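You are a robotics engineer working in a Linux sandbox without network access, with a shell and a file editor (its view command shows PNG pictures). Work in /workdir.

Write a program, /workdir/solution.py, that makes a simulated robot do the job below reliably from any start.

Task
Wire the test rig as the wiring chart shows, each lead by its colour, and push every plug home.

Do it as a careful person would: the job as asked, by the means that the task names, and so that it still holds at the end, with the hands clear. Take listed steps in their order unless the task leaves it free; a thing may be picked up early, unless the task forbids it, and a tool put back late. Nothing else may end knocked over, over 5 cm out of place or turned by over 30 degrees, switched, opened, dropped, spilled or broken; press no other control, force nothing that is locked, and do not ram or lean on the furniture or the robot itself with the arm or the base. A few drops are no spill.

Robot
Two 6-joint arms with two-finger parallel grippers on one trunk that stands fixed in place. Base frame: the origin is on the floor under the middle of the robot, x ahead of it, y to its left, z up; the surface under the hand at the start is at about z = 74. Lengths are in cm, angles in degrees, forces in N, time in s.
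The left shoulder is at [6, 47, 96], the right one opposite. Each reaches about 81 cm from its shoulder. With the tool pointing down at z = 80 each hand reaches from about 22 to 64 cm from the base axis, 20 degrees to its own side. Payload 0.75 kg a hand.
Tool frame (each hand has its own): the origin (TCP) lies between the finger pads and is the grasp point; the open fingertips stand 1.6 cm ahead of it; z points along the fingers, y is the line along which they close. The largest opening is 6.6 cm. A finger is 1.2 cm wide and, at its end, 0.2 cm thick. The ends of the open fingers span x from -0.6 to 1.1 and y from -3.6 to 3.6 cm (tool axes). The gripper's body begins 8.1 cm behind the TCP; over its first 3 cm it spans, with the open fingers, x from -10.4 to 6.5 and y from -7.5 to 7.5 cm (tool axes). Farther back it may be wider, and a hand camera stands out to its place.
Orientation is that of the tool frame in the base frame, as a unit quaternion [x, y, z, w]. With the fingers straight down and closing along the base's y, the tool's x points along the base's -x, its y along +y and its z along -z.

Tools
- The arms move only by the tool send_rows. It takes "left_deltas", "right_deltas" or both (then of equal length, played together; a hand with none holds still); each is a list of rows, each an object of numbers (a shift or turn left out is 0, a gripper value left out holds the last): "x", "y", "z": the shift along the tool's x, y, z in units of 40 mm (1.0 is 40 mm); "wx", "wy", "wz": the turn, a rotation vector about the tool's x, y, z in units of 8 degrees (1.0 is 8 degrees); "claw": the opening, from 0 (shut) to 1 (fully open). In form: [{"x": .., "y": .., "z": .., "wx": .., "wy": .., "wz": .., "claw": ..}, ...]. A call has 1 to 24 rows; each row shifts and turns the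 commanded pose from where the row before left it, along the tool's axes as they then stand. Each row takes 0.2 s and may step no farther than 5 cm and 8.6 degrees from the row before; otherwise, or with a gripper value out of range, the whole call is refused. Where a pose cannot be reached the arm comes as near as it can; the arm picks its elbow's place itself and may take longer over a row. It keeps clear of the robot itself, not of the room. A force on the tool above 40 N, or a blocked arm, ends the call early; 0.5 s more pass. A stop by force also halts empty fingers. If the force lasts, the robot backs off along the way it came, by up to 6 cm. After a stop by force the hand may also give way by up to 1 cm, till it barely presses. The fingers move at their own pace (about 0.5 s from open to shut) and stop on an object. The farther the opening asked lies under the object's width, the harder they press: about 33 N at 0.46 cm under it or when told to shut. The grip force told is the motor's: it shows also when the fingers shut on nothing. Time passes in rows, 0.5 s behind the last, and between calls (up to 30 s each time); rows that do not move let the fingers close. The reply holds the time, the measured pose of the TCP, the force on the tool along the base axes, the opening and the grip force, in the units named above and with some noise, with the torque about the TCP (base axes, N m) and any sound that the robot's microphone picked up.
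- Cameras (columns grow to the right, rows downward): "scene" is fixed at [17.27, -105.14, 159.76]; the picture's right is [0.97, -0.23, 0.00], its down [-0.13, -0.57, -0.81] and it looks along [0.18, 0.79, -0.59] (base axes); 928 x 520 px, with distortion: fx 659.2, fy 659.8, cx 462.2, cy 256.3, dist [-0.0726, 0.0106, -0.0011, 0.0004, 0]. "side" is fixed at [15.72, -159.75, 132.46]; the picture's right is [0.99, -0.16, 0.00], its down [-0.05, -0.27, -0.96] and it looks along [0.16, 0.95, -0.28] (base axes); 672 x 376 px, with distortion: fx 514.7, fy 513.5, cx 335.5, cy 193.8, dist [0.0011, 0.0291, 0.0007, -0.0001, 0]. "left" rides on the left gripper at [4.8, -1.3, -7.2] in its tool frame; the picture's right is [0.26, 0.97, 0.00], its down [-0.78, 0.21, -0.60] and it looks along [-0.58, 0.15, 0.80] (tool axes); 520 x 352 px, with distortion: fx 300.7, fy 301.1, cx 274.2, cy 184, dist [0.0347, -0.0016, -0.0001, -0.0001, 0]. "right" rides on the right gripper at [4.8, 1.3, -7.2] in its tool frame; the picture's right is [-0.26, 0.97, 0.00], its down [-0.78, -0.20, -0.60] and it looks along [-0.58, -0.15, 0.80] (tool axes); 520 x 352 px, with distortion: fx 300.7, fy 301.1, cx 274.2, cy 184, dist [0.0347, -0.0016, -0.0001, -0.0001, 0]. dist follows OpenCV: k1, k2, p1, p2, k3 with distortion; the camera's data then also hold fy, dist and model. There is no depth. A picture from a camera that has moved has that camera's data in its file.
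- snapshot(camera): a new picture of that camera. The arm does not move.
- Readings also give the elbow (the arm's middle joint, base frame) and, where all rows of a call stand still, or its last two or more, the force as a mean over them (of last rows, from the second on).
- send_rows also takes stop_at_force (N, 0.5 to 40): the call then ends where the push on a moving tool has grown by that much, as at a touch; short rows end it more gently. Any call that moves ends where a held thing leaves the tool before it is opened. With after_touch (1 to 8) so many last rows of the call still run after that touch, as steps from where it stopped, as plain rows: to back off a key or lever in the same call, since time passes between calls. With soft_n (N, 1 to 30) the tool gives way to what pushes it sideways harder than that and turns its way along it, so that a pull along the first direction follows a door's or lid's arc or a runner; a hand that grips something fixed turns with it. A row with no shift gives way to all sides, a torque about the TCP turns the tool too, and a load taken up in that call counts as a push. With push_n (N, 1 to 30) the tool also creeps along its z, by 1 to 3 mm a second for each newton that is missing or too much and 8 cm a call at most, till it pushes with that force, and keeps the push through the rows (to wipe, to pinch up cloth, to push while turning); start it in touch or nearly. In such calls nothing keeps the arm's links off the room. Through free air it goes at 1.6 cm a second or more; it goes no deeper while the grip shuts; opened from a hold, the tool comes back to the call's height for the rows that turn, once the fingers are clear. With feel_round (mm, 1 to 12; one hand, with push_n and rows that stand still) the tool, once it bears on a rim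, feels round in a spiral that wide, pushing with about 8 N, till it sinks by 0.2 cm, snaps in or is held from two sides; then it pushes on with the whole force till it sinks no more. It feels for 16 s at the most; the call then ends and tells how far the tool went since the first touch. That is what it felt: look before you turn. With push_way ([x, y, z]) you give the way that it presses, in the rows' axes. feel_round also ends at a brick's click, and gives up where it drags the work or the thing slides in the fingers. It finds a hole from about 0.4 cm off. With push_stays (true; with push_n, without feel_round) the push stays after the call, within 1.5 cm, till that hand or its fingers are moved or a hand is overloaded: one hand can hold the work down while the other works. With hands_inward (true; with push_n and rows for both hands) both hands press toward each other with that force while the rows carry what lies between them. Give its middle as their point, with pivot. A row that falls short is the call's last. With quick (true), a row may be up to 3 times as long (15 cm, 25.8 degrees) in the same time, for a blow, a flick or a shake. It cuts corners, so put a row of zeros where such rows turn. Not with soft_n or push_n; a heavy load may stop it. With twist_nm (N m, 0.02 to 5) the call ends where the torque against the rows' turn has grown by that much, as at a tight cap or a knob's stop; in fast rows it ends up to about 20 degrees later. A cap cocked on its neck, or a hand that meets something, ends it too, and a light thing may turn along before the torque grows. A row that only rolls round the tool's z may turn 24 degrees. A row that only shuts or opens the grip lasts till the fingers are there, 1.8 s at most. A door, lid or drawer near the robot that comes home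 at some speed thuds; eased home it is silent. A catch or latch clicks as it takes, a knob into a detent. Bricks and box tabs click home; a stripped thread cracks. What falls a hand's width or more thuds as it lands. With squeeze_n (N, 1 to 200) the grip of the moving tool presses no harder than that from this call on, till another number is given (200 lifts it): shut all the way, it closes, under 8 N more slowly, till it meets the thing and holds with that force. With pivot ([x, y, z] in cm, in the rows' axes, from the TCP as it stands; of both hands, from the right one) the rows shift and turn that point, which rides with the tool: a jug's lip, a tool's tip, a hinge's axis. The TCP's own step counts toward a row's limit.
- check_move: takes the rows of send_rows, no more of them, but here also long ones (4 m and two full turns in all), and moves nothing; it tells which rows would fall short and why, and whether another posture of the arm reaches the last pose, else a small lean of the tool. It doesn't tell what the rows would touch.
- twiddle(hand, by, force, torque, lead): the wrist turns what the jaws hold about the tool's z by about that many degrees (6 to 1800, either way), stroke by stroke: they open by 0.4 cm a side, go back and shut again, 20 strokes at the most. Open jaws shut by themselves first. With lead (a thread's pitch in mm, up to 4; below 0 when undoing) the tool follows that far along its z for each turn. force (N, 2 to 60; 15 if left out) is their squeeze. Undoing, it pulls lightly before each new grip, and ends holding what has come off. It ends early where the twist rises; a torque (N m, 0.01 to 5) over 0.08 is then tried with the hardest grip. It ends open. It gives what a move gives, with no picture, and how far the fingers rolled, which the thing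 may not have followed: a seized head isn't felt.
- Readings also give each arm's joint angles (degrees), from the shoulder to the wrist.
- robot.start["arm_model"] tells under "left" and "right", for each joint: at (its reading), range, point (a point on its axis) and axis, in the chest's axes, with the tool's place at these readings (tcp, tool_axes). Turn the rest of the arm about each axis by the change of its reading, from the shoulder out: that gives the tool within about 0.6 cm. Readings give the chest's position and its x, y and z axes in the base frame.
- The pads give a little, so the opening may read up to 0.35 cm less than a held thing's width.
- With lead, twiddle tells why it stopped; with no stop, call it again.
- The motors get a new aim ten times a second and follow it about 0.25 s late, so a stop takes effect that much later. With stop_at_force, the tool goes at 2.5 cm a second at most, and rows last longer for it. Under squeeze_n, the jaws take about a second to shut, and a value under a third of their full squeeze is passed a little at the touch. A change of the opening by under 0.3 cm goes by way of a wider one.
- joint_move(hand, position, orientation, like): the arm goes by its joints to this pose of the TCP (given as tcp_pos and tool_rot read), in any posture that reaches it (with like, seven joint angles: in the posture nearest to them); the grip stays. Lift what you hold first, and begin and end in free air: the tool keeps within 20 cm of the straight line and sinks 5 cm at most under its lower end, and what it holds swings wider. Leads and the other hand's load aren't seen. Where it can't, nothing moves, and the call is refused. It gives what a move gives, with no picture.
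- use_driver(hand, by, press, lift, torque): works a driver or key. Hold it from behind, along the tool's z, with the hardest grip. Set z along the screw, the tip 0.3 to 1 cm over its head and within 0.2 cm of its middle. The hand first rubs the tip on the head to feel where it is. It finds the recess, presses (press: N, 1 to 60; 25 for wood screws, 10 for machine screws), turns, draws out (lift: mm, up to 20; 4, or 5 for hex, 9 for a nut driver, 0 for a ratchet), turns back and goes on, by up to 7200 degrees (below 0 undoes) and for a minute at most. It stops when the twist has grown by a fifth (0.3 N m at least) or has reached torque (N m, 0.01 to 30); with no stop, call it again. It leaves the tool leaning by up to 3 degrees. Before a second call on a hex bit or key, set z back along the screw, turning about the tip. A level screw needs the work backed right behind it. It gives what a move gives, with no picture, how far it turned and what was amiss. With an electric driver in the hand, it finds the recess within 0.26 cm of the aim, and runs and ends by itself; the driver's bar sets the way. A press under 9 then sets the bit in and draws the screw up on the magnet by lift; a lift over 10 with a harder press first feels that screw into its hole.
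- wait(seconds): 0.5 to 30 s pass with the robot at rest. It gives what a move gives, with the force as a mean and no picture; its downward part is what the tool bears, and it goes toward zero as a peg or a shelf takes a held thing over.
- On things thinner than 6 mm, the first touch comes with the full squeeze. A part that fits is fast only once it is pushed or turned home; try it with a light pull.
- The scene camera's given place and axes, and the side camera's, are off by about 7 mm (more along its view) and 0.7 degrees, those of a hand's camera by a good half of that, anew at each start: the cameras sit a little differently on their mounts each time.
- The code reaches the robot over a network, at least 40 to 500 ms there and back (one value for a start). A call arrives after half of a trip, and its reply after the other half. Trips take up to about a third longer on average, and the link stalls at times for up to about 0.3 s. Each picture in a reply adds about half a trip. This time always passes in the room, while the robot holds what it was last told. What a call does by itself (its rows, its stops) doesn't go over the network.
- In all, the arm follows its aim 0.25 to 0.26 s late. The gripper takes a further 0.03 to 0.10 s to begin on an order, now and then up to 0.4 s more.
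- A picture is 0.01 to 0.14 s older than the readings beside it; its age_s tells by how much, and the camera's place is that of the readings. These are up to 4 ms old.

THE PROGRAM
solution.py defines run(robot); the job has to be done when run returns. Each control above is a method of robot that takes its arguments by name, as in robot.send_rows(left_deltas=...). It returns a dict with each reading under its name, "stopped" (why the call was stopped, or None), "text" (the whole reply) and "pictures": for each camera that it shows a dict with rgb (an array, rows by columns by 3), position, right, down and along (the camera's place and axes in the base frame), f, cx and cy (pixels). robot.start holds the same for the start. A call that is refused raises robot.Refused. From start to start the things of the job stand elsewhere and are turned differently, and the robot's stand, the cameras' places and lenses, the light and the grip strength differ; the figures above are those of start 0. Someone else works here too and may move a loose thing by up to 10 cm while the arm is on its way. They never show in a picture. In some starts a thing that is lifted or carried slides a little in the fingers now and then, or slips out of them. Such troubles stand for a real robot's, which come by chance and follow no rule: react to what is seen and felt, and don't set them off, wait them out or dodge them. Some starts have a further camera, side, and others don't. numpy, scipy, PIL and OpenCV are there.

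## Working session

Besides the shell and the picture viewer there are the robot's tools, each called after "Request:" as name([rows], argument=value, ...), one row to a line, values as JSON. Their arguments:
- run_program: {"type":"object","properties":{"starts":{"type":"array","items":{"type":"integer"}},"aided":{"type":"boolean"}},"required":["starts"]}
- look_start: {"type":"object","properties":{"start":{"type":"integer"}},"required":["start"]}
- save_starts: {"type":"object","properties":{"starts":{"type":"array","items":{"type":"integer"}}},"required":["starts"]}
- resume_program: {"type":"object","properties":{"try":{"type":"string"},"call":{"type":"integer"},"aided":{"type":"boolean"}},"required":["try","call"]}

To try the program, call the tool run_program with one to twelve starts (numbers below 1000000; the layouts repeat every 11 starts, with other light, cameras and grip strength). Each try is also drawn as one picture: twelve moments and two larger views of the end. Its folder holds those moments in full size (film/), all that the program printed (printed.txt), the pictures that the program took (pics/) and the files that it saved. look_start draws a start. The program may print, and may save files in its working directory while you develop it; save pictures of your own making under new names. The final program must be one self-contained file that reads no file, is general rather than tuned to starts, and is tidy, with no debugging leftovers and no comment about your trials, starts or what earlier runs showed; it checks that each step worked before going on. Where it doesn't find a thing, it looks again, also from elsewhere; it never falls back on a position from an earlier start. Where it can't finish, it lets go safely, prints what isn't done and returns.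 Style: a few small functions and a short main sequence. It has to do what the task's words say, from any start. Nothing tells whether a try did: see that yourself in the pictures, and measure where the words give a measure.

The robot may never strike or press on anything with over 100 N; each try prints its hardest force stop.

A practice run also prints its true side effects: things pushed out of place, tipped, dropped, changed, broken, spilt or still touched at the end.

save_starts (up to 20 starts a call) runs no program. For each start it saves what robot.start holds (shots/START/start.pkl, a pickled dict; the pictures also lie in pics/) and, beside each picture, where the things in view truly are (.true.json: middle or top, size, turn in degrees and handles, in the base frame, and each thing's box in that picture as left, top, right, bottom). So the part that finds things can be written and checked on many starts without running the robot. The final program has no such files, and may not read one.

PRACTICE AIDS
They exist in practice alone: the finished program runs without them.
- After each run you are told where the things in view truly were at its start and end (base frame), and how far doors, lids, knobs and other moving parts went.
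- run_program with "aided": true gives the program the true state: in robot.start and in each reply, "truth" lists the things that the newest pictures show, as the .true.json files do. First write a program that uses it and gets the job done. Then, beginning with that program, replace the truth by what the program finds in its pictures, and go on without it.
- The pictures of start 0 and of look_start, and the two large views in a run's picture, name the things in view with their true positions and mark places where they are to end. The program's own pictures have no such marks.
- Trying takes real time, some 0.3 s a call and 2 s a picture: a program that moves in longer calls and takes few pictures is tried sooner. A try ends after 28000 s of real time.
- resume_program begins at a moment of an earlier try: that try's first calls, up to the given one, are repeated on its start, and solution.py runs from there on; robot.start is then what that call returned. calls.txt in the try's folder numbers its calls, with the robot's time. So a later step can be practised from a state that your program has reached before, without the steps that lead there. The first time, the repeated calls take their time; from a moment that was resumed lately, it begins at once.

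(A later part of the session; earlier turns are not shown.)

View /workdir/v/a.png

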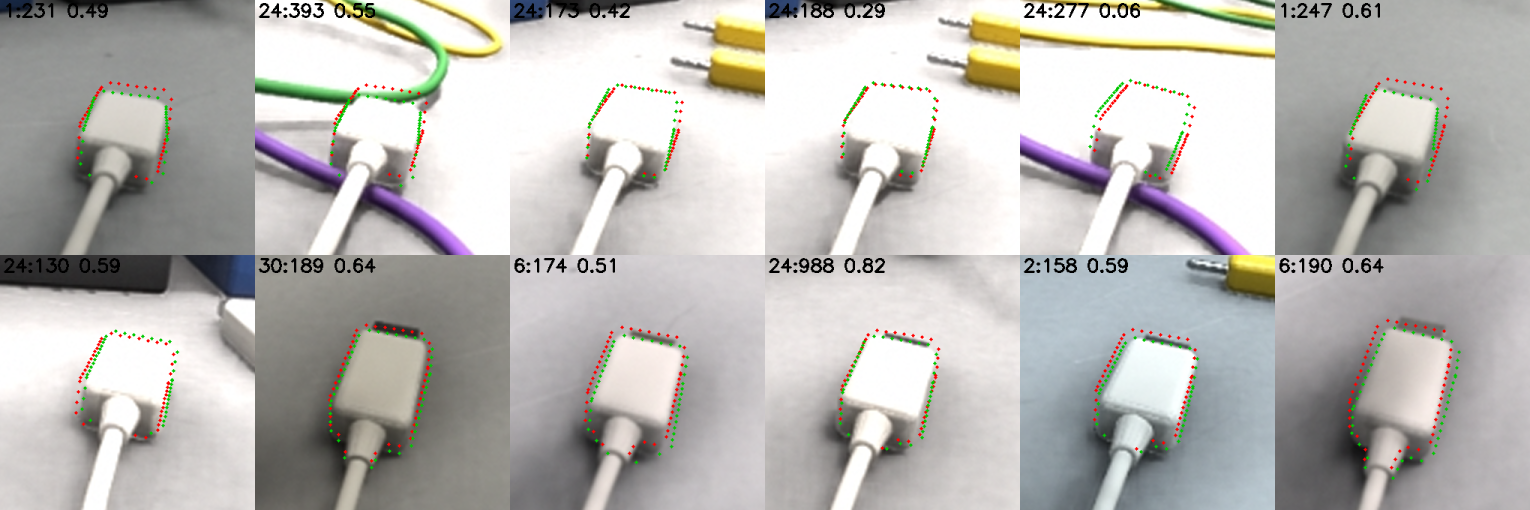

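```bash
cd /workdir && wc -l src/*.py && cat src/a_head.py && cat mk.sh && cat ed1.py
```

```text
  124 src/a_head.py
  317 src/b2_plugs.py
  191 src/b_view.py
  254 src/c_arm.py
  838 src/d_job.py
 1724 total
"""Wires the test rig as its wiring chart shows.

Each hand calibrates itself against the rig's sockets, so all work is planned in the rig's
frame: the origin is on the table under the controller's middle socket, x points into the
sockets, y to the left and z up. Lengths are in cm. Poses are 4x4 matrices. A plug's frame
sits in the middle of its body, with x towards its nose.
"""
from collections import Counter, namedtuple
from copy import copy
from itertools import combinations, permutations, product

import cv2
import numpy as np
from scipy.spatial.transform import Rotation

TABLE_Z, TIME_LIMIT = 74.0, 1600

# The make of the rig: each device's middle, width, height, face colour and kinds of socket.
GREY, YELLOW, WHITE = (115, 118, 120), (205, 165, 20), (205, 203, 198)
BLACK, BLUE, STEEL = (42, 43, 47), (28, 75, 150), (150, 152, 156)
DEVICES = [
    ("SUPPLY", 37.96, 9.47, 7.47, GREY, ("dc", "dc")),
    ("SCANNER", 26.45, 9.18, 6.25, YELLOW, ("dc", "net")),
    ("CAMERA", 16.70, 5.86, 6.25, WHITE, ("usb",)),
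    ("CONTROLLER", 0.0, 23.0, 8.12, BLACK, ("dc", "net", "usb", "usb", "net")),
    ("FORCE", -16.70, 5.85, 6.25, BLUE, ("usb",)),
    ("DRIVE", -26.41, 9.08, 9.27, BLACK, ("net", "jack")),
    ("STOP", -36.32, 6.30, 6.25, YELLOW, ("jack",)),
]
SOCKET_PITCH, SOCKET_Z, PLATE, FOOT_Z = 4.4, 3.15, (2.85, 2.46), 0.11
Socket = namedtuple("Socket", "name kind face y")
SOCKETS = [Socket(f"{name} socket {i + 1}", kind, face, middle + SOCKET_PITCH * ((len(kinds) - 1) / 2 - i))
           for name, middle, _, _, face, kinds in DEVICES for i, kind in enumerate(kinds)]

# The make of the plugs: the body's width and height, the nose's length, the hole's width and height.
Make = namedtuple("Make", "width height nose hole")
MAKES = {
    "dc": Make(1.3, 1.3, 1.0, (0.63, 0.63)),
    "jack": Make(1.2, 1.2, 1.4, (0.42, 0.42)),
    "usb": Make(1.8, 1.2, 1.0, (1.34, 0.57)),
    "net": Make(1.6, 1.4, 1.4, (1.31, 0.91)),
    "usb on edge": Make(1.2, 1.8, 1.0, (0.57, 1.34)),
}
BODY, RELIEF, ROUNDING, CABLE_WIDTH, CABLE_LENGTH = 2.8, 1.0, 0.22, 0.4, 38.0
HUES = {"red": 0, "orange": 25, "yellow": 51, "green": 130, "blue": 215, "purple": 268}
COLOURS = [*HUES, "white"]
LOOKALIKES = {"yellow": YELLOW, "white": WHITE, "blue": BLUE}


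# ---------------------------------------------------------------- geometry

def pose(rotation=np.eye(3), position=(0, 0, 0)):
    matrix = np.eye(4)
    matrix[:3, :3], matrix[:3, 3] = rotation, position
    return matrix


def shift(x=0.0, y=0.0, z=0.0):
    return pose(position=(x, y, z))


def turn(axis, degrees):
    return pose(Rotation.from_euler(axis, degrees, degrees=True).as_matrix())


def nudge(step):
    """The pose for a rotation vector followed by a shift."""
    return pose(cv2.Rodrigues(np.array(step[:3], float))[0], step[3:])


def step_between(start, end):
    """The rotation vector and shift that lead from one pose to another, in the first one's axes."""
    change = np.linalg.solve(start, end)
    return np.r_[Rotation.from_matrix(change[:3, :3]).as_rotvec(), change[:3, 3]]


def carry(frame, points):
    return np.asarray(points, float) @ frame[:3, :3].T + frame[:3, 3]


def unit(vectors):
    return vectors / (np.linalg.norm(vectors, axis=-1, keepdims=True) + 1e-9)


def heading(frame):
    return np.degrees(np.arctan2(frame[1, 0], frame[0, 0]))


def dip(frame):
    return -np.degrees(np.arcsin(frame[2, 0]))


def distance(first, second):
    return np.linalg.norm(first[:3, 3] - second[:3, 3])


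def grid(*axes):
    """All combinations of the values given for each axis, one to a row."""
    return np.stack(np.meshgrid(*axes, indexing="ij"), -1).reshape(-1, len(axes))


def spread(degrees, centimetres):
    """The covariance of a pose step from its standard deviations."""
    return np.diag(np.r_[np.radians(np.broadcast_to(degrees, 3)), np.broadcast_to(centimetres, 3)] ** 2)


def derivative(function, at, delta=1e-4):
    base = function(at)
    return np.stack([(function(at + delta * axis) - base) / delta for axis in np.eye(len(at))], -1)


def tool_pose(position, yaw=0.0, tilt=0.0):
    """Fingers down, leaning forward by tilt, with the hand's camera behind them."""
    return shift(*position) @ turn("z", yaw) @ turn("y", 180 - tilt)


def straight_line(start, end, pace):
    """Tool poses at most so far apart; the hand never turns by way of facing the robot."""
    down = turn("y", 180)
    first, last = (np.r_[Rotation.from_matrix((each @ down)[:3, :3]).as_euler("ZYX"), each[:3, 3]] for each in (start, end))
    count = int(max(np.linalg.norm((last - first)[3:]) / pace, np.degrees(np.linalg.norm((last - first)[:3])) / 7)) + 1
    return [pose(Rotation.from_euler("ZYX", point[:3]).as_matrix(), point[3:]) @ down
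            for point in np.linspace(first, last, count + 1)[1:]]

#!/bin/bash
cd /workdir; python build.py src/d_job.py devnote.py devrec.py && python -m py_compile solution.py && python -m pyflakes solution.py 2>/dev/null | head
import re
def sub(f,a,b):
    t=open(f).read(); assert t.count(a)==1,(f,a,t.count(a)); open(f,'w').write(t.replace(a,b))
```

```bash
cd /workdir && cat src/b_view.py
```

```text
# ---------------------------------------------------------------- pictures

# Edge points with their tangents, outward directions, expected change of colour and weights.
Outline = namedtuple("Outline", "points tangents outward change weights")
Fit = namedtuple("Fit", "pose step information agreeing share")


class View:
    """A hand camera's picture, with the readings that belong to it."""

    def __init__(self, picture, joints, opening):
        self.picture, self.joints, self.opening = picture, joints, opening
        axes = np.array([picture["right"], picture["down"], picture["along"]]).T
        self.reported = pose(Rotation.from_matrix(axes).as_matrix(), picture["position"])
        self.rgb = cv2.GaussianBlur(picture["rgb"].astype(np.float32), (0, 0), 0.7)
        self.clear = np.ones(self.rgb.shape[:2], np.float32)
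        self.pose = None

    def pixels(self, frame, points):
        """Projects points of a frame that is given in the camera's axes."""
        points = carry(frame, points)
        flat = points[..., :2] / np.maximum(points[..., 2:], 0.5)
        radius = np.minimum((flat ** 2).sum(-1, keepdims=True), 3)
        lens = self.picture
        k1, k2 = lens.get("dist", (0, 0))[:2]
        focal = (lens["f"], lens.get("fy", lens["f"]))
        return flat * (1 + k1 * radius + k2 * radius ** 2) * focal + (lens["cx"], lens["cy"])

    def project(self, points):
        """Projects points of the rig's frame."""
        return self.pixels(np.linalg.inv(self.pose), points)

    def sees(self, pixels):
        return sample(self.clear, pixels, cv2.BORDER_CONSTANT) > 0.99

    def without(self, frame, solids, margin=4):
        """The same view with convex solids hidden; their frame is given in the camera's axes."""
        view = copy(self)
        view.clear = self.clear.copy()
        for corners in solids:
            if carry(frame, corners)[:, 2].min() > 0.5:
                hull = cv2.convexHull(np.clip(self.pixels(frame, corners), -4000, 4000).round().astype(np.int32))
                cv2.fillConvexPoly(view.clear, hull, 0)
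                cv2.polylines(view.clear, [hull], True, 0, 2 * margin)
        return view


def sample(image, pixels, border=cv2.BORDER_REPLICATE):
    """Interpolates an image at any array of pixel positions."""
    flat = np.asarray(pixels, np.float32).reshape(-1, 2)
    padded = np.concatenate([flat, np.zeros((256 - len(flat) % 256, 2), np.float32)])
    values = cv2.remap(image, padded.reshape(-1, 256, 2), None, cv2.INTER_LINEAR, borderMode=border)
    return values.reshape(-1, *image.shape[2:])[:len(flat)].reshape(pixels.shape[:-1] + image.shape[2:])


def edge_normals(view, frame, outline):
    pixels = view.pixels(frame, outline.points)
    along = view.pixels(frame, outline.points + 0.01 * outline.tangents) - pixels
    out = view.pixels(frame, outline.points + 0.01 * outline.outward) - pixels
    normals = unit(np.c_[along[:, 1], -along[:, 0]])
    return pixels, normals * np.sign((normals * out).sum(1, keepdims=True))


def find_edges(image, pixels, normals, change, reach):
    """Looks along each normal for the expected change; gives where it is and how strong."""
    offsets = np.arange(-reach - 1, reach + 1.01, 0.5)
    profiles = sample(image, pixels[:, None] + offsets[:, None] * normals[:, None])
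    slopes = np.atleast_3d(profiles[:, 2:] - profiles[:, :-2])
    response = np.einsum("ntc,nc->nt", slopes, change)
    before, here, after = response[:, :-2], response[:, 1:-1], response[:, 2:]
    peaks = here * ((here >= before) & (here > after))
    best = (peaks * np.exp(-0.5 * (offsets[2:-2] / reach) ** 2)).argmax(1)
    pick = np.arange(len(best)), best
    bend = np.minimum(before - 2 * here + after, -1e-6)
    offset = offsets[2:-2][best] + np.clip(0.25 * (before - after)[pick] / bend[pick], -0.25, 0.25)
    return pixels + offset[:, None] * normals, peaks[pick]


def fit_outline(view, image, guess, outline_at, covariance, reaches):
    """Moves a model, guessed in the camera's axes, until its outline lies on the image's edges."""
    prior, step, information = np.linalg.inv(covariance), np.zeros(6), np.zeros((6, 6))
    for reach in reaches:
        frame = guess @ nudge(step)
        outline = outline_at(frame)
        pixels, normals = edge_normals(view, frame, outline)
        seen = view.sees(pixels)
        found, strength = find_edges(image, pixels, normals, outline.change, reach)
        usable = seen & (strength > 4)

        def misfit(trial):
            return ((view.pixels(guess @ nudge(trial), outline.points) - found) * normals).sum(1)

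        slope = derivative(misfit, step)
        for tolerance in (reach, reach / 2, reach / 3, reach / 3):
            residual = misfit(step)
            weight = usable * outline.weights / (1 + (residual / tolerance) ** 2) ** 2
            information = slope.T @ (slope * weight[:, None])
            step = step - np.linalg.solve(information + prior, slope.T @ (weight * residual) + prior @ step)
    agreeing = int((usable & (abs(residual) < 1.2)).sum())
    return Fit(guess @ nudge(step), step, information, agreeing, agreeing / max(seen.sum(), 1))


# ---------------------------------------------------------------- the fingers

TIP_Z, TIP_FRONT, TIP_BACK = 1.65, -0.153, 0.8


def finger_corners(opening, side, up):
    """A finger's front inner and back outer edge, so far up from its tip."""
    return (np.array([TIP_FRONT - 0.352 * up, side * (opening / 2 + 0.094 * up), TIP_Z - up]),
            np.array([TIP_BACK + 0.204 * up, side * (opening / 2 + 0.276 + 0.422 * up), TIP_Z - up]))


def finger_outline(opening):
    rows = []
    for side in (1, -1):
        front, back = finger_corners(opening, side, 0)
        to_front, to_back = np.array(finger_corners(opening, side, 1)) - (front, back)
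        rows += [(front + (x, 0, 0), (1, 0, 0), (0, -side, 0)) for x in np.linspace(0.15, 0.8, 6)]
        rows += [(front + up * to_front, to_front, (-1, 0, 0)) for up in np.linspace(0.3, 3.5, 10)]
        rows += [(back + up * to_back, to_back, (0, 0, 1)) for up in np.linspace(0.2, 2.2, 10)]
    return Outline(*np.array(rows, float).transpose(1, 0, 2), np.ones((len(rows), 1)), np.full(len(rows), 4.0))


def finger_solids(opening, sides=(1, -1)):
    """The corners of each finger's blade and knuckle."""
    solids = []
    for side in sides:
        edges = [finger_corners(opening, side, up) for up in (0, 1.5, 3, 4.5, 6)]
        solids.append([(a[0], b[1], a[2]) for pair in edges for a in pair for b in pair])
        solids.append([(x, side * (opening / 2 + y), z) for x, z in ((2.1, -3.8), (2.7, -4.7), (0, -6)) for y in (0.55, 3.1)])
    return solids


# ---------------------------------------------------------------- the rig

def rig_outline():
    rows = []

    def add(y, z, dy, dz, change, weight):
        rows.append((0, y, z, 0, -dz, dy, 0, dy, dz, *unit(np.array(change, float)), weight))

    def rectangle(y, size, change, counts):
        for sign in (1, -1):
            for t in np.linspace(-0.35, 0.35, counts[0]):
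                add(y + t * size[0], SOCKET_Z + sign * size[1] / 2, 0, sign, change, 2)
            for t in np.linspace(-0.35, 0.35, counts[1]):
                add(y + sign * size[0] / 2, SOCKET_Z + t * size[1], sign, 0, change, 2)

    for name, middle, width, _, colour, _ in DEVICES:
        for y in np.arange(-width / 2 + 0.7, width / 2 - 0.5, 0.8):
            add(middle + y, FOOT_Z, 0, -1, np.subtract(STEEL, colour), 0.1)
        for socket in SOCKETS:
            if socket.name.startswith(name):
                hole = MAKES[socket.kind].hole
                rectangle(socket.y, PLATE, np.subtract(colour, STEEL), (6, 6))
                if hole[0] != hole[1]:
                    rectangle(socket.y, hole, (1, 1, 1), (4, 2))
                    continue
                for angle in np.arange(8) * np.pi / 4:
                    dy, dz = np.cos(angle), np.sin(angle)
                    add(socket.y + dy * hole[0] / 2, SOCKET_Z + dz * hole[0] / 2, dy, dz, (1, 1, 1), 2)
    table = np.array(rows)
    return Outline(table[:, :3], table[:, 3:6], table[:, 6:9], table[:, 9:12], table[:, 12])


RIG = rig_outline()


def rig_guesses(view, guess, covariance, count):
    """Poses of the rig, within the covariance, whose outlines match the picture best."""
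    smooth = cv2.GaussianBlur(view.rgb, (0, 0), 1.5)
    slopes = np.concatenate([cv2.Sobel(smooth, cv2.CV_32F, *way) / 8 for way in ((1, 0), (0, 1))], 2)
    slopes *= view.clear[..., None] / (np.linalg.norm(slopes, axis=2, keepdims=True) + 4)
    span, size = 20, np.array(view.clear.shape[::-1])
    slopes = np.pad(slopes[::2, ::2], ((2 * span + 1,) * 2, (2 * span + 1,) * 2, (0, 0)))
    trials = np.random.default_rng(0).multivariate_normal(np.zeros(6), covariance, count)
    scored = []
    for trial in trials:
        frame = guess @ nudge(trial)
        pixels, normals = edge_normals(view, frame, RIG)
        near = ((pixels > -2 * span) & (pixels < size + 2 * span - 2)).all(1)
        wanted = np.c_[RIG.change * normals[:, :1], RIG.change * normals[:, 1:]].astype(np.float32)
        score = np.zeros((2 * span + 1,) * 2, np.float32)
        for (x, y), want in zip((pixels[near] / 2).round().astype(int) + span + 1, wanted[near]):
            score += slopes[y:y + 2 * span + 1, x:x + 2 * span + 1] @ want
        down, right = (np.array(np.unravel_index(score.argmax(), score.shape)) - span) * 2 / view.picture["f"]
        scored.append((score.max(), nudge((-down, right, 0, 0, 0, 0)) @ frame))
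    return [frame for _, frame in sorted(scored, key=lambda item: -item[0])[:6]]
```

```bash
cd /workdir && cat src/b2_plugs.py
```

```text
# ---------------------------------------------------------------- colours

def table_points(view):
    """Where each pixel's ray meets the table, roughly; rays that miss it give far points."""
    rows, columns = np.indices(view.clear.shape)
    lens = view.picture
    rays = np.dstack([(columns - lens["cx"]) / lens["f"], (rows - lens["cy"]) / lens["f"], np.ones(rows.shape)])
    rays = rays @ view.pose[:3, :3].T
    return view.pose[:3, 3] - rays * view.pose[2, 3] / np.minimum(rays[..., 2:], -1e-3)


def hue_maps(balanced):
    """How much each pixel of a white-balanced image looks like each hue (0 to 1), and how vivid it is."""
    hue = cv2.cvtColor(balanced.astype(np.float32), cv2.COLOR_RGB2HSV)[..., 0]
    vivid = np.ptp(balanced, axis=2) / (balanced.max(2) + 0.15)
    maps = {}
    for colour, centre in HUES.items():
        off = abs((hue - centre + 180) % 360 - 180)
        width = 13 if centre < 90 else 26
        maps[colour] = np.clip(vivid / 0.5, 0, 1) * np.clip((width - off) / 5 + 0.5, 0, 1)
    return maps, vivid


def colour_maps(view):
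    """For each lead's colour, how much each pixel looks like it (0 to 1)."""
    floor = table_points(view)
    rgb, grey = view.rgb, view.rgb.mean(2)
    plain = (floor[..., 0] < -0.5) & (floor[..., 0] > -32) & (view.clear > 0)
    plain &= (np.ptp(rgb, axis=2) < 0.3 * grey) & (grey > 60)
    table = np.median(rgb[plain], axis=0) if plain.sum() > 500 else np.full(3, 150.0)
    maps, vivid = hue_maps(rgb / table)
    small = cv2.resize(np.where(plain, grey, table.mean()).astype(np.uint8), None, fx=0.25, fy=0.25)
    around = cv2.resize(cv2.medianBlur(small, 25), grey.shape[::-1]).astype(np.float32)
    bright = np.clip((grey - around) / np.minimum(0.3 * around, 0.8 * (256 - around)), 0, 1)
    maps["white"] = bright * np.clip((0.25 - vivid) / 0.08, 0, 1)
    return {colour: values.astype(np.float32) for colour, values in maps.items()}


# ---------------------------------------------------------------- the chart

CHART_PITCH, CHART_RIM, CHART_GAP, CHART_BLOCK, CHART_SCALE = 2.23, 0.5, 0.2, 6.55, 4


def chart_pattern():
    """A picture of the chart's row of devices, and the column of each socket's plug symbol in it."""
    card, strips, columns = (215, 210, 200), [], []
    for *_, colour, kinds in DEVICES:
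        strips.append(np.tile(card, (round(100 * CHART_GAP), 1)))
        left = sum(map(len, strips)) / 100 + CHART_RIM
        columns += [left + CHART_PITCH * (i + 0.5) for i in range(len(kinds))]
        strips.append(np.tile(colour, (round(100 * (CHART_PITCH * len(kinds) + 2 * CHART_RIM)), 1)))
    row = np.concatenate(strips + [np.tile(card, (100, 1))]).astype(np.float32)
    pattern = np.tile(row, (round(CHART_SCALE * CHART_BLOCK) + 4, 1, 1))
    pattern[:2] = pattern[-2:] = card
    size = round(CHART_SCALE * len(row) / 100), len(pattern)
    return cv2.resize(pattern, size, interpolation=cv2.INTER_AREA), np.array(columns)


def find_chart(view):
    """The frame of the chart's row of devices: at its upper left corner, with y to the left and z up."""
    pattern, _ = chart_pattern()
    left, up = np.meshgrid(np.arange(38, -38, -1 / CHART_SCALE), np.arange(33, 13, -1 / CHART_SCALE))
    plane = np.dstack([0 * left, left, up])
    image = np.where(view.clear[..., None] > 0, view.rgb, view.rgb.mean((0, 1)))
    best = (0.45, None)
    for distance in np.arange(7, 20):
        for yaw in np.arange(-16, 17, 2):
            card = shift(distance) @ turn("z", yaw) @ turn("y", 30)
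            scores = cv2.matchTemplate(sample(image, view.project(carry(card, plane))), pattern, cv2.TM_CCOEFF_NORMED)
            if scores.max() > best[0]:
                corner = plane[np.unravel_index(scores.argmax(), scores.shape)]
                best = scores.max(), card @ shift(*corner + np.array([0, 0.5, -1.5]) / CHART_SCALE)
    return best[1]


def symbol_colours(view):
    """The colour of each socket's plug symbol on the chart, or None where this view doesn't show it."""
    chart = find_chart(view)
    if chart is None:
        return [None] * len(SOCKETS)
    columns = chart_pattern()[1]
    symbols = view.project(carry(chart, [[(0, -column, dz - CHART_BLOCK) for dz in (-0.4, 0, 0.4)] for column in columns]))
    paper = view.project(carry(chart, [(0, -column - 1.1, -CHART_BLOCK - 1.6) for column in columns]))
    if not view.sees(paper).any():
        return [None] * len(SOCKETS)
    balanced = sample(view.rgb, symbols) / np.median(sample(view.rgb, paper[view.sees(paper)]), axis=0)
    maps, vivid = hue_maps(balanced)
    maps["white"] = (vivid < 0.2) & (balanced.mean(2) > 0.7)
    scores = np.array([maps[colour].mean(1) for colour in COLOURS]).T
    return [COLOURS[row.argmax()] if row.max() > 0.5 and seen.all() else None
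            for row, seen in zip(scores, view.sees(symbols))]


# ---------------------------------------------------------------- the plugs

Plug = namedtuple("Plug", "colour kind pose quality view")


def body_corners(kind, inset=0.0):
    make = MAKES[kind]
    half = np.array([BODY, make.width, make.height]) / 2 - inset
    return half * (np.indices((2, 2, 2)).reshape(3, 8).T * 2 - 1)


def seated(socket, gap=0.0, above=0.0):
    """The pose of a plug that is home in a socket, or so far before and above that."""
    return shift(-BODY / 2 - gap, socket.y, SOCKET_Z + above)


def beside_body(points, eye, kind, margin=0.08):
    """Whether an eye sees these points beside a plug's body, all given in the plug's frame."""
    sight = points[:, None] + np.linspace(-4, 4, 41)[:, None] * unit(eye - points)[:, None]
    return ~(abs(sight) < body_corners(kind).max(0) + margin).all(2).any(1)


def plug_outline(frame, kind):
    """The silhouette of a plug's rounded body and its strain relief, for a pose in the camera's axes."""
    eye = np.linalg.inv(frame)[:3, 3]
    corners = body_corners(kind, ROUNDING)
    in_camera = carry(frame, corners)
    flat = (in_camera[:, :2] / in_camera[:, 2:]).astype(np.float32)
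    hull = corners[cv2.convexHull(flat * 100, returnPoints=False)[:, 0]]
    rows = []
    for start, end in zip(hull, np.roll(hull, -1, 0)):
        out = unit(np.cross(end - start, start - eye))
        out *= np.sign(out @ start)
        count = int(np.linalg.norm(end - start) / 0.2) + 1
        rows += [(point + ROUNDING * out, end - start, out) for point in np.linspace(start, end, count)]
    rows = np.array(rows)
    tail = np.c_[-BODY / 2 - np.linspace(0.2, 2.0, 8), np.zeros((8, 2))]
    from_tail = np.linalg.norm(np.cross(tail - eye, unit(rows[:, :1] - eye)), axis=2).min(1)
    out = unit(np.cross((1, 0, 0), eye))
    relief = np.array([((-BODY / 2 - back, 0, 0) + way * out * (0.42 - 0.15 * back), (1, 0, 0), way * out)
                       for back in np.linspace(0.45, 0.9, 3) * RELIEF for way in (1, -1)])
    rows = np.concatenate([rows[from_tail > 0.5], relief[beside_body(relief[:, 0], eye, kind)]])
    return Outline(*rows.transpose(1, 0, 2), -np.ones((len(rows), 1)), np.ones(len(rows)))


class Tint:
    """A view as it shows one lead's colour; what other leads cover counts as hidden."""

    def __init__(self, view, colour, kind):
        self.view, self.colour, self.kind = copy(view), colour, kind
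        others = np.max([values for other, values in view.maps.items() if other not in (colour, "white")], axis=0)
        self.likeness = view.maps[colour]
        self.view.clear = view.clear * (others < 0.7)
        self.edges = 100 * (np.log(view.rgb.mean(2) + 20) * 2 if colour == "white" else self.likeness)

    def share(self, pixels):
        """How much of the colour these pixels show, along their last axis; hidden ones count as doubtful."""
        seen = self.view.sees(pixels)
        return ((sample(self.likeness, pixels) * seen).sum(-1) + 0.25) / (seen.sum(-1) + 0.5)

    def fit(self, guess, covariance, reach):
        """Refines a plug's pose in the camera's axes."""
        return fit_outline(self.view, self.edges, guess, lambda frame: plug_outline(frame, self.kind), covariance,
                           (reach, reach * 0.6, 3, 2))

    def filled(self, frame):
        """How well the colour fills the body of a plug, given in the camera's axes."""
        return self.share(self.view.pixels(frame, plug_probes(self.kind)[0]))

    def solid(self, frame):
        """The same for close views, where white plugs are too large to stand out from their surroundings."""
        return 1.0 if self.colour == "white" else self.filled(frame)

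    def trailing(self, frame):
        """How well the colour goes on behind a plug, given in the camera's axes."""
        tail = np.array([(-BODY / 2 - back, side, 0) for back in np.linspace(0.3, 1.9, 9) for side in (-0.1, 0.1)])
        return self.share(self.view.pixels(frame, tail[beside_body(tail, np.linalg.inv(frame)[:3, 3], self.kind)]))


def plug_probes(kind):
    """Points on a plug's body, on its tail, off its ends and along each of its sides."""
    make = MAKES[kind]
    side, top = make.width / 2, make.height / 2
    body = [(x, y, top - 0.1) for x in np.linspace(-1.15, 1.15, 6) for y in np.linspace(-1, 1, 3) * (side - 0.22)]
    tail = [(-BODY / 2 - back, 0, -0.05 * back) for back in (0.5, 0.8, 1.1, 1.5, 2.0, 2.5)]
    ends = [(x, y, top) for x in (1.8, 2.3) for y in (-0.4, 0.4)] + [(x, y, 0) for x in (-2.2, -2.7) for y in (-0.7, 0.7)]
    sides = [[(x, y, 0) for x in np.linspace(-1.4, 1.4, 4)] for y in (-side - 0.7, side + 0.7)]
    return [np.array(points) for points in (body, tail, ends, *sides)]


def guess_plugs(tint, spot):
    """Lying poses near a spot that explain a colour well, each with how well it does."""
    offsets = np.linspace(-1.2, 1.2, 11)
    yaw, x, y = grid(np.arange(0, 360, 8), offsets + spot[0], offsets + spot[1]).T
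    turns = Rotation.from_euler("z", yaw[:, None], degrees=True).as_matrix()
    places = np.c_[x, y, np.full(len(x), MAKES[tint.kind].height / 2)]
    pixels = [tint.view.project(probes @ turns.transpose(0, 2, 1) + places[:, None]) for probes in plug_probes(tint.kind)]
    body, tail, ends, *sides = map(tint.share, pixels)
    score = body + 0.5 * tail - 0.6 * ends - 0.5 * np.min(sides, 0) - 0.1 * np.max(sides, 0)
    score += 0.3 * (tint.view.sees(pixels[0]).mean(1) - 1)
    apart = np.linalg.norm(places - places[score.argmax()], axis=1) > 1.1
    return [(pose(turns[best], places[best]), score[best]) for best in (score.argmax(), (score * apart).argmax())]


def thick_spots(tint):
    """Places on the table where a colour is wider than a cable."""
    view, cell = tint.view, 0.125
    eye = view.pose[:3, 3]
    radius = min(1.8 * eye[2], 40)
    x, y = np.meshgrid(np.arange(eye[0] - radius / 2, min(eye[0] + radius, 0), cell),
                       np.arange(eye[1] - radius, eye[1] + radius, cell))
    cells = np.dstack([x, y, np.full(x.shape, 0.65)])
    shown = sample(tint.likeness * view.clear, view.project(cells), cv2.BORDER_CONSTANT) > 0.5
    shown &= np.hypot(x - eye[0], y - eye[1]) < radius
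    mask = cv2.morphologyEx(shown.astype(np.uint8), cv2.MORPH_CLOSE, np.ones((3, 3), np.uint8))
    depth = cv2.distanceTransform(np.pad(mask, 1), cv2.DIST_L2, 5)[1:-1, 1:-1] * cell
    depth, spots = cv2.GaussianBlur(depth, (0, 0), 1.0), []
    while depth.max() > 0.38 and len(spots) < 8:
        spots.append(cells[np.unravel_index(depth.argmax(), depth.shape)])
        depth[np.hypot(x - spots[-1][0], y - spots[-1][1]) < 1.4] = 0
    return spots


def likelihood(tint, fit):
    """How well a fitted plug matches the picture (0 to 1); a side that touches its twin shows no edge."""
    outline = plug_outline(fit.pose, tint.kind)
    shown = tint.view.sees(tint.view.pixels(fit.pose, outline.points))
    merged = sample(tint.likeness, tint.view.pixels(fit.pose, outline.points + 0.25 * outline.outward)) > 0.6
    edges = min(fit.share / (1 - min(0.7 * (merged & shown).sum() / max(shown.sum(), 1), 0.25)), 1)
    return edges * min(shown.mean() / 0.8, 1)


def lying_plug(tint, guess):
    """The pose and quality of a plug that lies about here, turned round if its cable leaves by the other end."""
    view = tint.view
    reach = max(4, 100 / np.linalg.norm(guess[:3, 3] - view.pose[:3, 3]))
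    fit = tint.fit(np.linalg.solve(view.pose, guess), spread((3, 2, 8), (0.4, 0.4, 0.06)), reach)
    ends = fit.pose, fit.pose @ turn("z", 180)
    trailing = [tint.trailing(end) for end in ends]
    if trailing[1] > trailing[0]:
        fit = tint.fit(ends[1], spread((3, 2, 5), (0.3, 0.3, 0.06)), 4)
    return view.pose @ fit.pose, likelihood(tint, fit) * tint.filled(fit.pose) * min(0.5 + np.ptp(trailing), 1)


def shapes(kind):
    """The ways that a kind of plug can lie and look, each with its likelihood."""
    return [(shape, 1.0 if shape == kind else 0.85) for shape in MAKES if shape.startswith(kind)]


def find_plugs(view, colour, kind, least):
    """The plugs of one colour that lie on the table in this view, the clearest first."""
    if view.pose[0, 3] > -1:
        return []
    tint, guesses, fitted, plugs = Tint(view, colour, kind), [], [], []
    scored = [each for spot in thick_spots(tint) for each in guess_plugs(tint, spot)]
    for guess, score in sorted(scored, key=lambda each: -each[1]):
        if score > 0.6 and guess[0, 3] < -0.6 and all(distance(guess, other) > 0.8 for other in guesses):
            guesses.append(guess)
    for shape, weight in shapes(kind):
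        tint = Tint(view, colour, shape)
        for guess in guesses:
            found, quality = lying_plug(tint, shift(z=MAKES[shape].height / 2 - guess[2, 3]) @ guess)
            fitted.append(Plug(colour, kind, found, weight * quality, view))
    for plug in sorted(fitted, key=lambda each: -each.quality):
        if plug.quality > least and not any(overlap(plug, other) for other in plugs):
            plugs.append(plug)
    return plugs


def overlap(plug, other):
    x, y, _ = abs(np.linalg.solve(plug.pose, other.pose)[:3, 3])
    return x < BODY - 0.3 and y < 0.8 * MAKES[plug.kind].width


def plug_in_depth(view, plug):
    """The true pose of a plug that was taken to lie on the table, from a second view; None if that doesn't show it."""
    sight = plug.view.pose[:3, 3] - plug.pose[:3, 3]
    flat = shift(*plug.pose[:3, 3]) @ turn("z", heading(plug.pose))
    best = (0.4, None)
    for shape, weight in shapes(plug.kind):
        tint = Tint(view, plug.colour, shape)
        for height, pitch in [(0, 0), *grid(np.arange(0.4, 3.7, 0.5), (0, 20, -20))]:
            guess = np.linalg.solve(view.pose, shift(*sight * height / sight[2]) @ flat @ turn("y", pitch))
            fit = tint.fit(guess, spread((12, 10, 8), 0.25) if height else spread((4, 4, 6), (0.25, 0.25, 0.06)), 7)
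            quality = weight * likelihood(tint, fit) * tint.solid(fit.pose) * (0.8 if height else 1)
            if quality > best[0]:
                best = quality, view.pose @ fit.pose
    note("depth", best[0], best[1] is not None and step_between(flat, best[1]) * (57, 57, 57, 1, 1, 1))
    return best[1]


def held_plug(view, plug, expected):
    """The pose in the camera's axes of a plug between the fingers, which may have slid or tipped there."""
    tint = Tint(view, plug.colour, plug.kind)
    best = (0.35, expected)
    for along, up, pitch in [(0, 0, 0), (0.5, 0, 0), (-0.5, 0, 0), (0, -0.4, 0), (0, 0, 15), (0, 0, -15)]:
        guess = expected @ shift(along, 0, up) @ turn("y", pitch)
        fit = tint.fit(guess, spread((1, 4, 1), (0.25, 0.04, 0.15)), 9)
        quality = fit.share * tint.solid(fit.pose) * (0.9 if along or up or pitch else 1)
        if quality > best[0]:
            best = quality, fit.pose
    note("held", best[0])
    return best[1]


def socket_gap(view, socket, colour):
    """How far a plug stands out of its socket: infinite if it is gone, None if this view doesn't tell."""
    tint, home = Tint(view, colour, socket.kind), np.linalg.solve(view.pose, seated(socket))
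    hole = view.project([(0, socket.y + y, SOCKET_Z + z) for y in (-0.1, 0.1) for z in (-0.1, 0.1)])
    sight = unit(np.linalg.inv(home)[:3, 3])
    if not tint.view.sees(hole).all() or home[2, 3] > 27 or sight[0] > -0.25 or sight[2] < 0.25:
        return None
    plate = view.project([(0, socket.y + y, SOCKET_Z + 0.9) for y in (-1.15, 1.15)])
    if tint.share(hole) < 0.3 and sample(view.rgb, hole).mean() < 0.6 * sample(view.rgb, plate).mean():
        return np.inf
    if home[2, 3] > 22 or not view.sees(view.pixels(home, body_corners(socket.kind))).all():
        return None
    fits = [tint.fit(home @ shift(-gap), spread((1.5, 4, 4), (0.3, 0.1, 0.03)), 6) for gap in (0, 0.6)]
    fit = fits[0] if fits[0].agreeing > 0.9 * fits[1].agreeing else fits[1]
    front = carry(view.pose @ fit.pose, (BODY / 2, 0, 0))
    note("seat", socket.name, fit.agreeing, fit.share, tint.filled(fit.pose), front - (0, socket.y, SOCKET_Z), heading(view.pose @ fit.pose), home[2, 3])
    return -front[0] - 0.08 * (colour == "white") if fit.share > 0.5 and fit.agreeing >= 15 else None
```

```bash
cd /workdir && cat src/c_arm.py
```

```text
# ---------------------------------------------------------------- the arms

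JOINTS = [0, 1, 3, 4, 5, 6]
# How far a joint's command leads it when it moves, and how far each N cm of load bends it.
FRICTION_PLAY = np.radians([0.17, 0.8, 0.5, 0.1, 0.15, 0.1])
SOFTNESS = np.radians(0.01) / np.array([1.4, 5.0, 4.0, 1.5, 3.0, 1.0])
# What a hand has to learn: its joints' offsets, its camera's mount and where the rig stands.
CALIBRATION_SPREAD = np.r_[np.radians([1.2, 0.8, 0.6, 4.0, 1.8, 2.5]), np.radians([0.35] * 3), [0.35] * 3,
                           np.radians([0.15, 0.15, 2.0]), 4.0, 4.0, 0.25]
VIEW_SLACK = spread(0.08, 0.03)
FULL_OPENING, TRAVEL_HEIGHT = 6.6, 9.0


class Mishap(Exception):
    """A step didn't work out."""


class Arm:
    """One arm, moved in the rig's frame and corrected by what its camera sees."""

    def __init__(self, robot, side):
        self.robot, self.side = robot, side
        self.sign = 1 if side == "left" else -1
        model = robot.start["arm_model"][side]
        chest = pose(np.array(robot.start["chest axes"]).T, robot.start["chest position"])
        self.pivots = carry(chest, model["point"])[JOINTS]
        self.axes = unit(np.array(model["axis"])[JOINTS]) @ chest[:3, :3].T
        self.rest = np.radians(model["at"])[JOINTS]
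        self.limits = np.radians(model["range"])[JOINTS]
        self.rest_pose = chest @ pose(Rotation.from_matrix(np.array(model["tool_axes"]).T).as_matrix(), model["tcp"])
        self.read(robot.start)
        self.lead, self.strain, self.told, self.sounds = np.zeros(6), np.zeros(6), None, Counter()
        camera = View(robot.start["pictures"][side], self.joints, self.opening).reported
        self.mount = np.linalg.solve(self.reported, camera)
        self.forget()

    def forget(self):
        self.calibration = np.zeros(18)
        self.covariance = np.diag(CALIBRATION_SPREAD ** 2)
        self.rig_guess = shift(54, 4, TABLE_Z)

    def read(self, reply):
        side = self.side
        self.reply = reply
        self.reported = pose(Rotation.from_quat(reply[side + "_tool_rot"]).as_matrix(), reply[side + "_tcp_pos"])
        self.joints = np.radians(reply[side + "_joint angles"])[JOINTS]
        self.opening = reply[side + "_gripper_width"]
        self.force = np.array(reply[side + "_force"])

    # Kinematics

    def chain(self, joints):
        """The tool's pose in the base frame, and how each joint turns and shifts it along its own axes."""
        frame, pivots, axes = np.eye(4), [], []
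        for pivot, axis, angle in zip(self.pivots, self.axes, joints - self.rest):
            pivots.append(carry(frame, pivot))
            axes.append(frame[:3, :3] @ axis)
            rotation = cv2.Rodrigues(axis * angle)[0]
            frame = frame @ pose(rotation, pivot - rotation @ pivot)
        tool, axes = frame @ self.rest_pose, np.array(axes)
        return tool, np.c_[axes @ tool[:3, :3], np.cross(axes, tool[:3, 3] - pivots) @ tool[:3, :3]].T

    def correction(self, joints, calibration):
        """Takes a pose as reported at these joint readings to the true one in the rig's frame."""
        rig = self.rig_guess @ nudge(calibration[12:])
        return np.linalg.solve(rig, self.chain(joints + calibration[:6])[0]) @ np.linalg.inv(self.chain(joints)[0])

    @property
    def tool(self):
        return self.correction(self.joints, self.calibration) @ self.reported

    @property
    def flipped(self):
        return self.joints[4] < 0 or abs(self.joints[3]) > np.radians(110)

    @property
    def shoulder(self):
        return carry(np.linalg.inv(self.rig_guess @ nudge(self.calibration[12:])), self.pivots[1])

    def tool_in_camera(self, calibration=None):
        calibration = self.calibration if calibration is None else calibration
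        return np.linalg.inv(self.mount @ nudge(calibration[6:12]))

    def camera(self, view, calibration):
        return self.correction(view.joints, calibration) @ view.reported @ nudge(calibration[6:12])

    def solve(self, target):
        """The joint readings for a true tool pose, elbow up; one that is too far off is drawn nearer."""
        goal = self.rig_guess @ nudge(self.calibration[12:]) @ target
        wrist = carry(goal, np.linalg.solve(self.rest_pose, np.r_[self.pivots[4], 1])[:3])
        shoulder, elbow, rest_wrist = self.pivots[[1, 2, 4]]
        upper, fore = np.linalg.norm(elbow - shoulder), np.linalg.norm(rest_wrist - elbow)

        def posture(point):
            dx, dy, dz = point - shoulder
            length = np.sqrt(dx * dx + dy * dy + dz * dz)
            lift = np.arccos(np.clip((upper ** 2 + length ** 2 - fore ** 2) / (2 * upper * length), -1, 1))
            bend = np.arccos(np.clip((upper ** 2 + fore ** 2 - length ** 2) / (2 * upper * fore), -1, 1))
            return np.array([-self.sign * np.arctan2(dy, dx), -np.arcsin(dz / length) - lift, bend * -1])

        excess = unit(wrist - shoulder) * max(np.linalg.norm(wrist - shoulder) - (upper + fore - 0.8), 0)
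        goal, wrist = shift(*-excess) @ goal, wrist - excess
        joints = np.r_[self.rest[:3] + posture(wrist) - posture(rest_wrist), 0, 0, 0]
        straight = self.chain(joints)[0][:3, :3]
        roll, pitch = self.chain(joints)[1][:3, 3], self.chain(joints)[1][:3, 4]
        frame = np.c_[pitch, np.cross(roll, pitch), roll]
        angles = Rotation.from_matrix(frame.T @ straight.T @ goal[:3, :3] @ frame).as_euler("ZXZ")
        joints[3:] = angles * (1, 1, np.sign(self.chain(joints)[1][:3, 5] @ roll))
        for _ in range(3):
            tool, slope = self.chain(joints)
            joints += np.linalg.solve(slope.T @ slope + 1e-4 * np.eye(6), slope.T @ step_between(tool, goal))
        return joints - self.calibration[:6]

    def margin(self, target):
        """How far a pose stays from the joints' ends, a stretched elbow and a wrist that may flip, in degrees."""
        joints = self.solve(target)
        room = np.minimum(joints - self.limits[:, 0], self.limits[:, 1] - joints).min()
        elbow, forearm, wrist = np.degrees(joints[2:5])
        return min(np.degrees(room), elbow - 25, 80 - abs(forearm), wrist - 10)

    # Motion

    def send(self, rows):
        for first in range(0, len(rows), 24):
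            try:
                self.read(self.robot.send_rows(**{self.side + "_deltas": rows[first:first + 24]}))
            except self.robot.Refused as refusal:
                raise Mishap(refusal) from refusal
            self.sounds.update(sound for sound in ("snap", "pop") if sound in self.reply["text"].partition("heard")[2])
            if self.reply["stopped"]:
                self.lead, self.strain = np.zeros(6), np.zeros(6)
                raise Mishap(self.reply["stopped"])

    def move(self, *targets, pace=3.0, claw=None, push=0.0):
        """Goes straight through true tool poses, taking up each joint's friction as it reverses.

        On the last leg the joints are wound up so as to push squarely towards the rig, by so many N.
        A tool that is pushing goes on from where it was told to be.
        """
        start, joints = self.told if self.strain.any() else (self.tool, self.solve(self.tool))
        aims, strain = [joints + self.lead + self.strain], self.strain
        for target in targets:
            line = straight_line(start, target, pace)
            for count, point in enumerate(line, 1):
                change = self.solve(point) - joints
                change[(change * self.lead <= 0) & (abs(change) < np.radians(0.12))] = 0
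                lead = np.where(change != 0, np.sign(change) * FRICTION_PLAY, self.lead)
                if len(aims) == 1 and abs(lead - self.lead).max() > np.radians(0.3):
                    aims.append(joints + lead + strain)
                joints, self.lead = joints + change, lead
                if target is targets[-1]:
                    load = self.chain(joints + self.calibration[:6])[1][3:].T @ (push * target[0, :3])
                    self.strain = strain * (1 - count / len(line)) + SOFTNESS * load * count / len(line)
                aims.append(joints + lead + self.strain)
            start = target
        self.told = start, joints
        commands = [self.chain(aim)[0] for aim in aims]
        rows = [row for pair in zip(commands, commands[1:]) for row in rows_for(step_between(*pair))]
        if claw is not None:
            rows[0]["claw"] = claw / FULL_OPENING
        self.send(rows)

    def travel(self, target, height=TRAVEL_HEIGHT, **options):
        """Goes to a pose by way of free air, above the plugs and back from the rig."""
        ends = self.tool, target
        raised = [shift(min(-6.5 - end[0, 3], 0), 0, max(height - end[2, 3], 0)) @ end for end in ends]
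        self.move(*(raised if distance(*ends) > 4 else []), target, pace=4, **options)

    def grip(self, opening):
        self.send([{"claw": float(np.clip(opening / FULL_OPENING, 0, 1))}])

    def unwind(self, target):
        """Swings a wrist that has flipped over back to its usual posture, at a pose in free air."""
        joints = self.solve(target)
        goal = self.chain(joints)[0]
        try:
            self.read(self.robot.joint_move(hand=self.side, position=goal[:3, 3].tolist(),
                                            orientation=Rotation.from_matrix(goal[:3, :3]).as_quat().tolist(),
                                            like=np.insert(np.degrees(joints), 2, 0).tolist()))
        except self.robot.Refused as refusal:
            raise Mishap(refusal) from refusal

    # Looking

    def picture(self):
        view = View(self.robot.snapshot(camera=self.side)["pictures"][self.side], self.joints, self.opening)
        view.pose = self.camera(view, self.calibration)
        return view

    def learn(self, predict, measured, information):
        """Updates the calibration from a measured pose that predict() derives from it."""
        start = estimate = self.calibration
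        for _ in range(3):
            slope = derivative(lambda trial: step_between(measured, predict(trial)), estimate)
            error = step_between(measured, predict(estimate)) + slope @ (start - estimate)
            doubt = slope @ self.covariance @ slope.T + np.linalg.inv(information + 1e-4 * np.eye(6))
            gain = self.covariance @ slope.T @ np.linalg.inv(doubt)
            estimate = start - gain @ error
        self.calibration, self.covariance = estimate, self.covariance - gain @ slope @ self.covariance

    def learn_mount(self, views):
        """Finds how the camera sits from the outline of the open fingers."""
        view = View(views[0].picture, views[0].joints, views[0].opening)
        backdrop = np.percentile([other.rgb.mean(2) for other in views], 75, axis=0)
        image = (100 * np.log(backdrop + 60)).astype(np.float32)
        outline = finger_outline(view.opening)
        fit = fit_outline(view, image, self.tool_in_camera(), lambda _: outline, spread(0.35, 0.5),
                          (30, 24, 16, 10, 6, 3, 3))
        if fit.share > 0.6:
            self.learn(self.tool_in_camera, fit.pose, fit.information)
        return fit.share > 0.6

    def register(self, view):
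        """Matches the rig's sockets in a view, learns from it and places the view; tells whether it did."""
        def predict(calibration):
            return np.linalg.inv(self.camera(view, calibration))

        guess = predict(self.calibration)
        view.pose = np.linalg.inv(guess)
        slope = derivative(lambda trial: step_between(guess, predict(trial)), self.calibration)
        lever = derivative(lambda step: step_between(guess, nudge(step) @ guess), np.zeros(6))
        slack = lever @ VIEW_SLACK @ lever.T
        covariance = slope @ self.covariance @ slope.T + slack
        seen = RIG.points[view.sees(view.project(RIG.points))]
        if len(seen) < 30:
            return False
        wander = derivative(lambda step: view.pixels(guess @ nudge(step), seen), np.zeros(6))
        doubt = np.sqrt(np.median(np.einsum("nij,jk,nik->n", wander, covariance, wander)))
        for widening, least_points, least_share in ((1, 30, 0.5), (8, 60, 0.75)):
            allowed = widening ** 2 * covariance
            starts = [guess] if widening * doubt < 3 else rig_guesses(view, guess, allowed, int(min(3 * widening * doubt, 200)))
            fits = [fit_outline(view, view.rgb, start, lambda _: RIG, allowed, (7, 4, 3, 2)) for start in starts]
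            fit = max(fits, key=lambda each: each.agreeing)
            note("reg", widening, round(doubt, 1), fit.agreeing, round(fit.share, 2), np.round(view.pose[:3, 3] - np.linalg.inv(fit.pose)[:3, 3], 2), quiet=fit.share > 0.6 and widening == 1)
            if fit.agreeing >= least_points and fit.share >= least_share:
                self.learn(predict, fit.pose, np.linalg.inv(np.linalg.inv(fit.information + 1e-4 * np.eye(6)) + slack))
                view.pose = self.camera(view, self.calibration)
                return True
            if doubt > 3:
                break
        return False

    def past_fingers(self, view):
        return view.without(self.tool_in_camera(), finger_solids(view.opening))


def rows_for(step):
    """Rows of send_rows for one step of the commanded pose."""
    count = int(max(np.linalg.norm(step[3:]) / 4.6, np.degrees(np.linalg.norm(step[:3])) / 8.2)) + 1
    part = step / count
    values = np.r_[np.degrees(part[:3]) / 8, part[3:] / 4]
    return [dict(zip(("wx", "wy", "wz", "x", "y", "z"), map(float, values))) for _ in range(count)]
```

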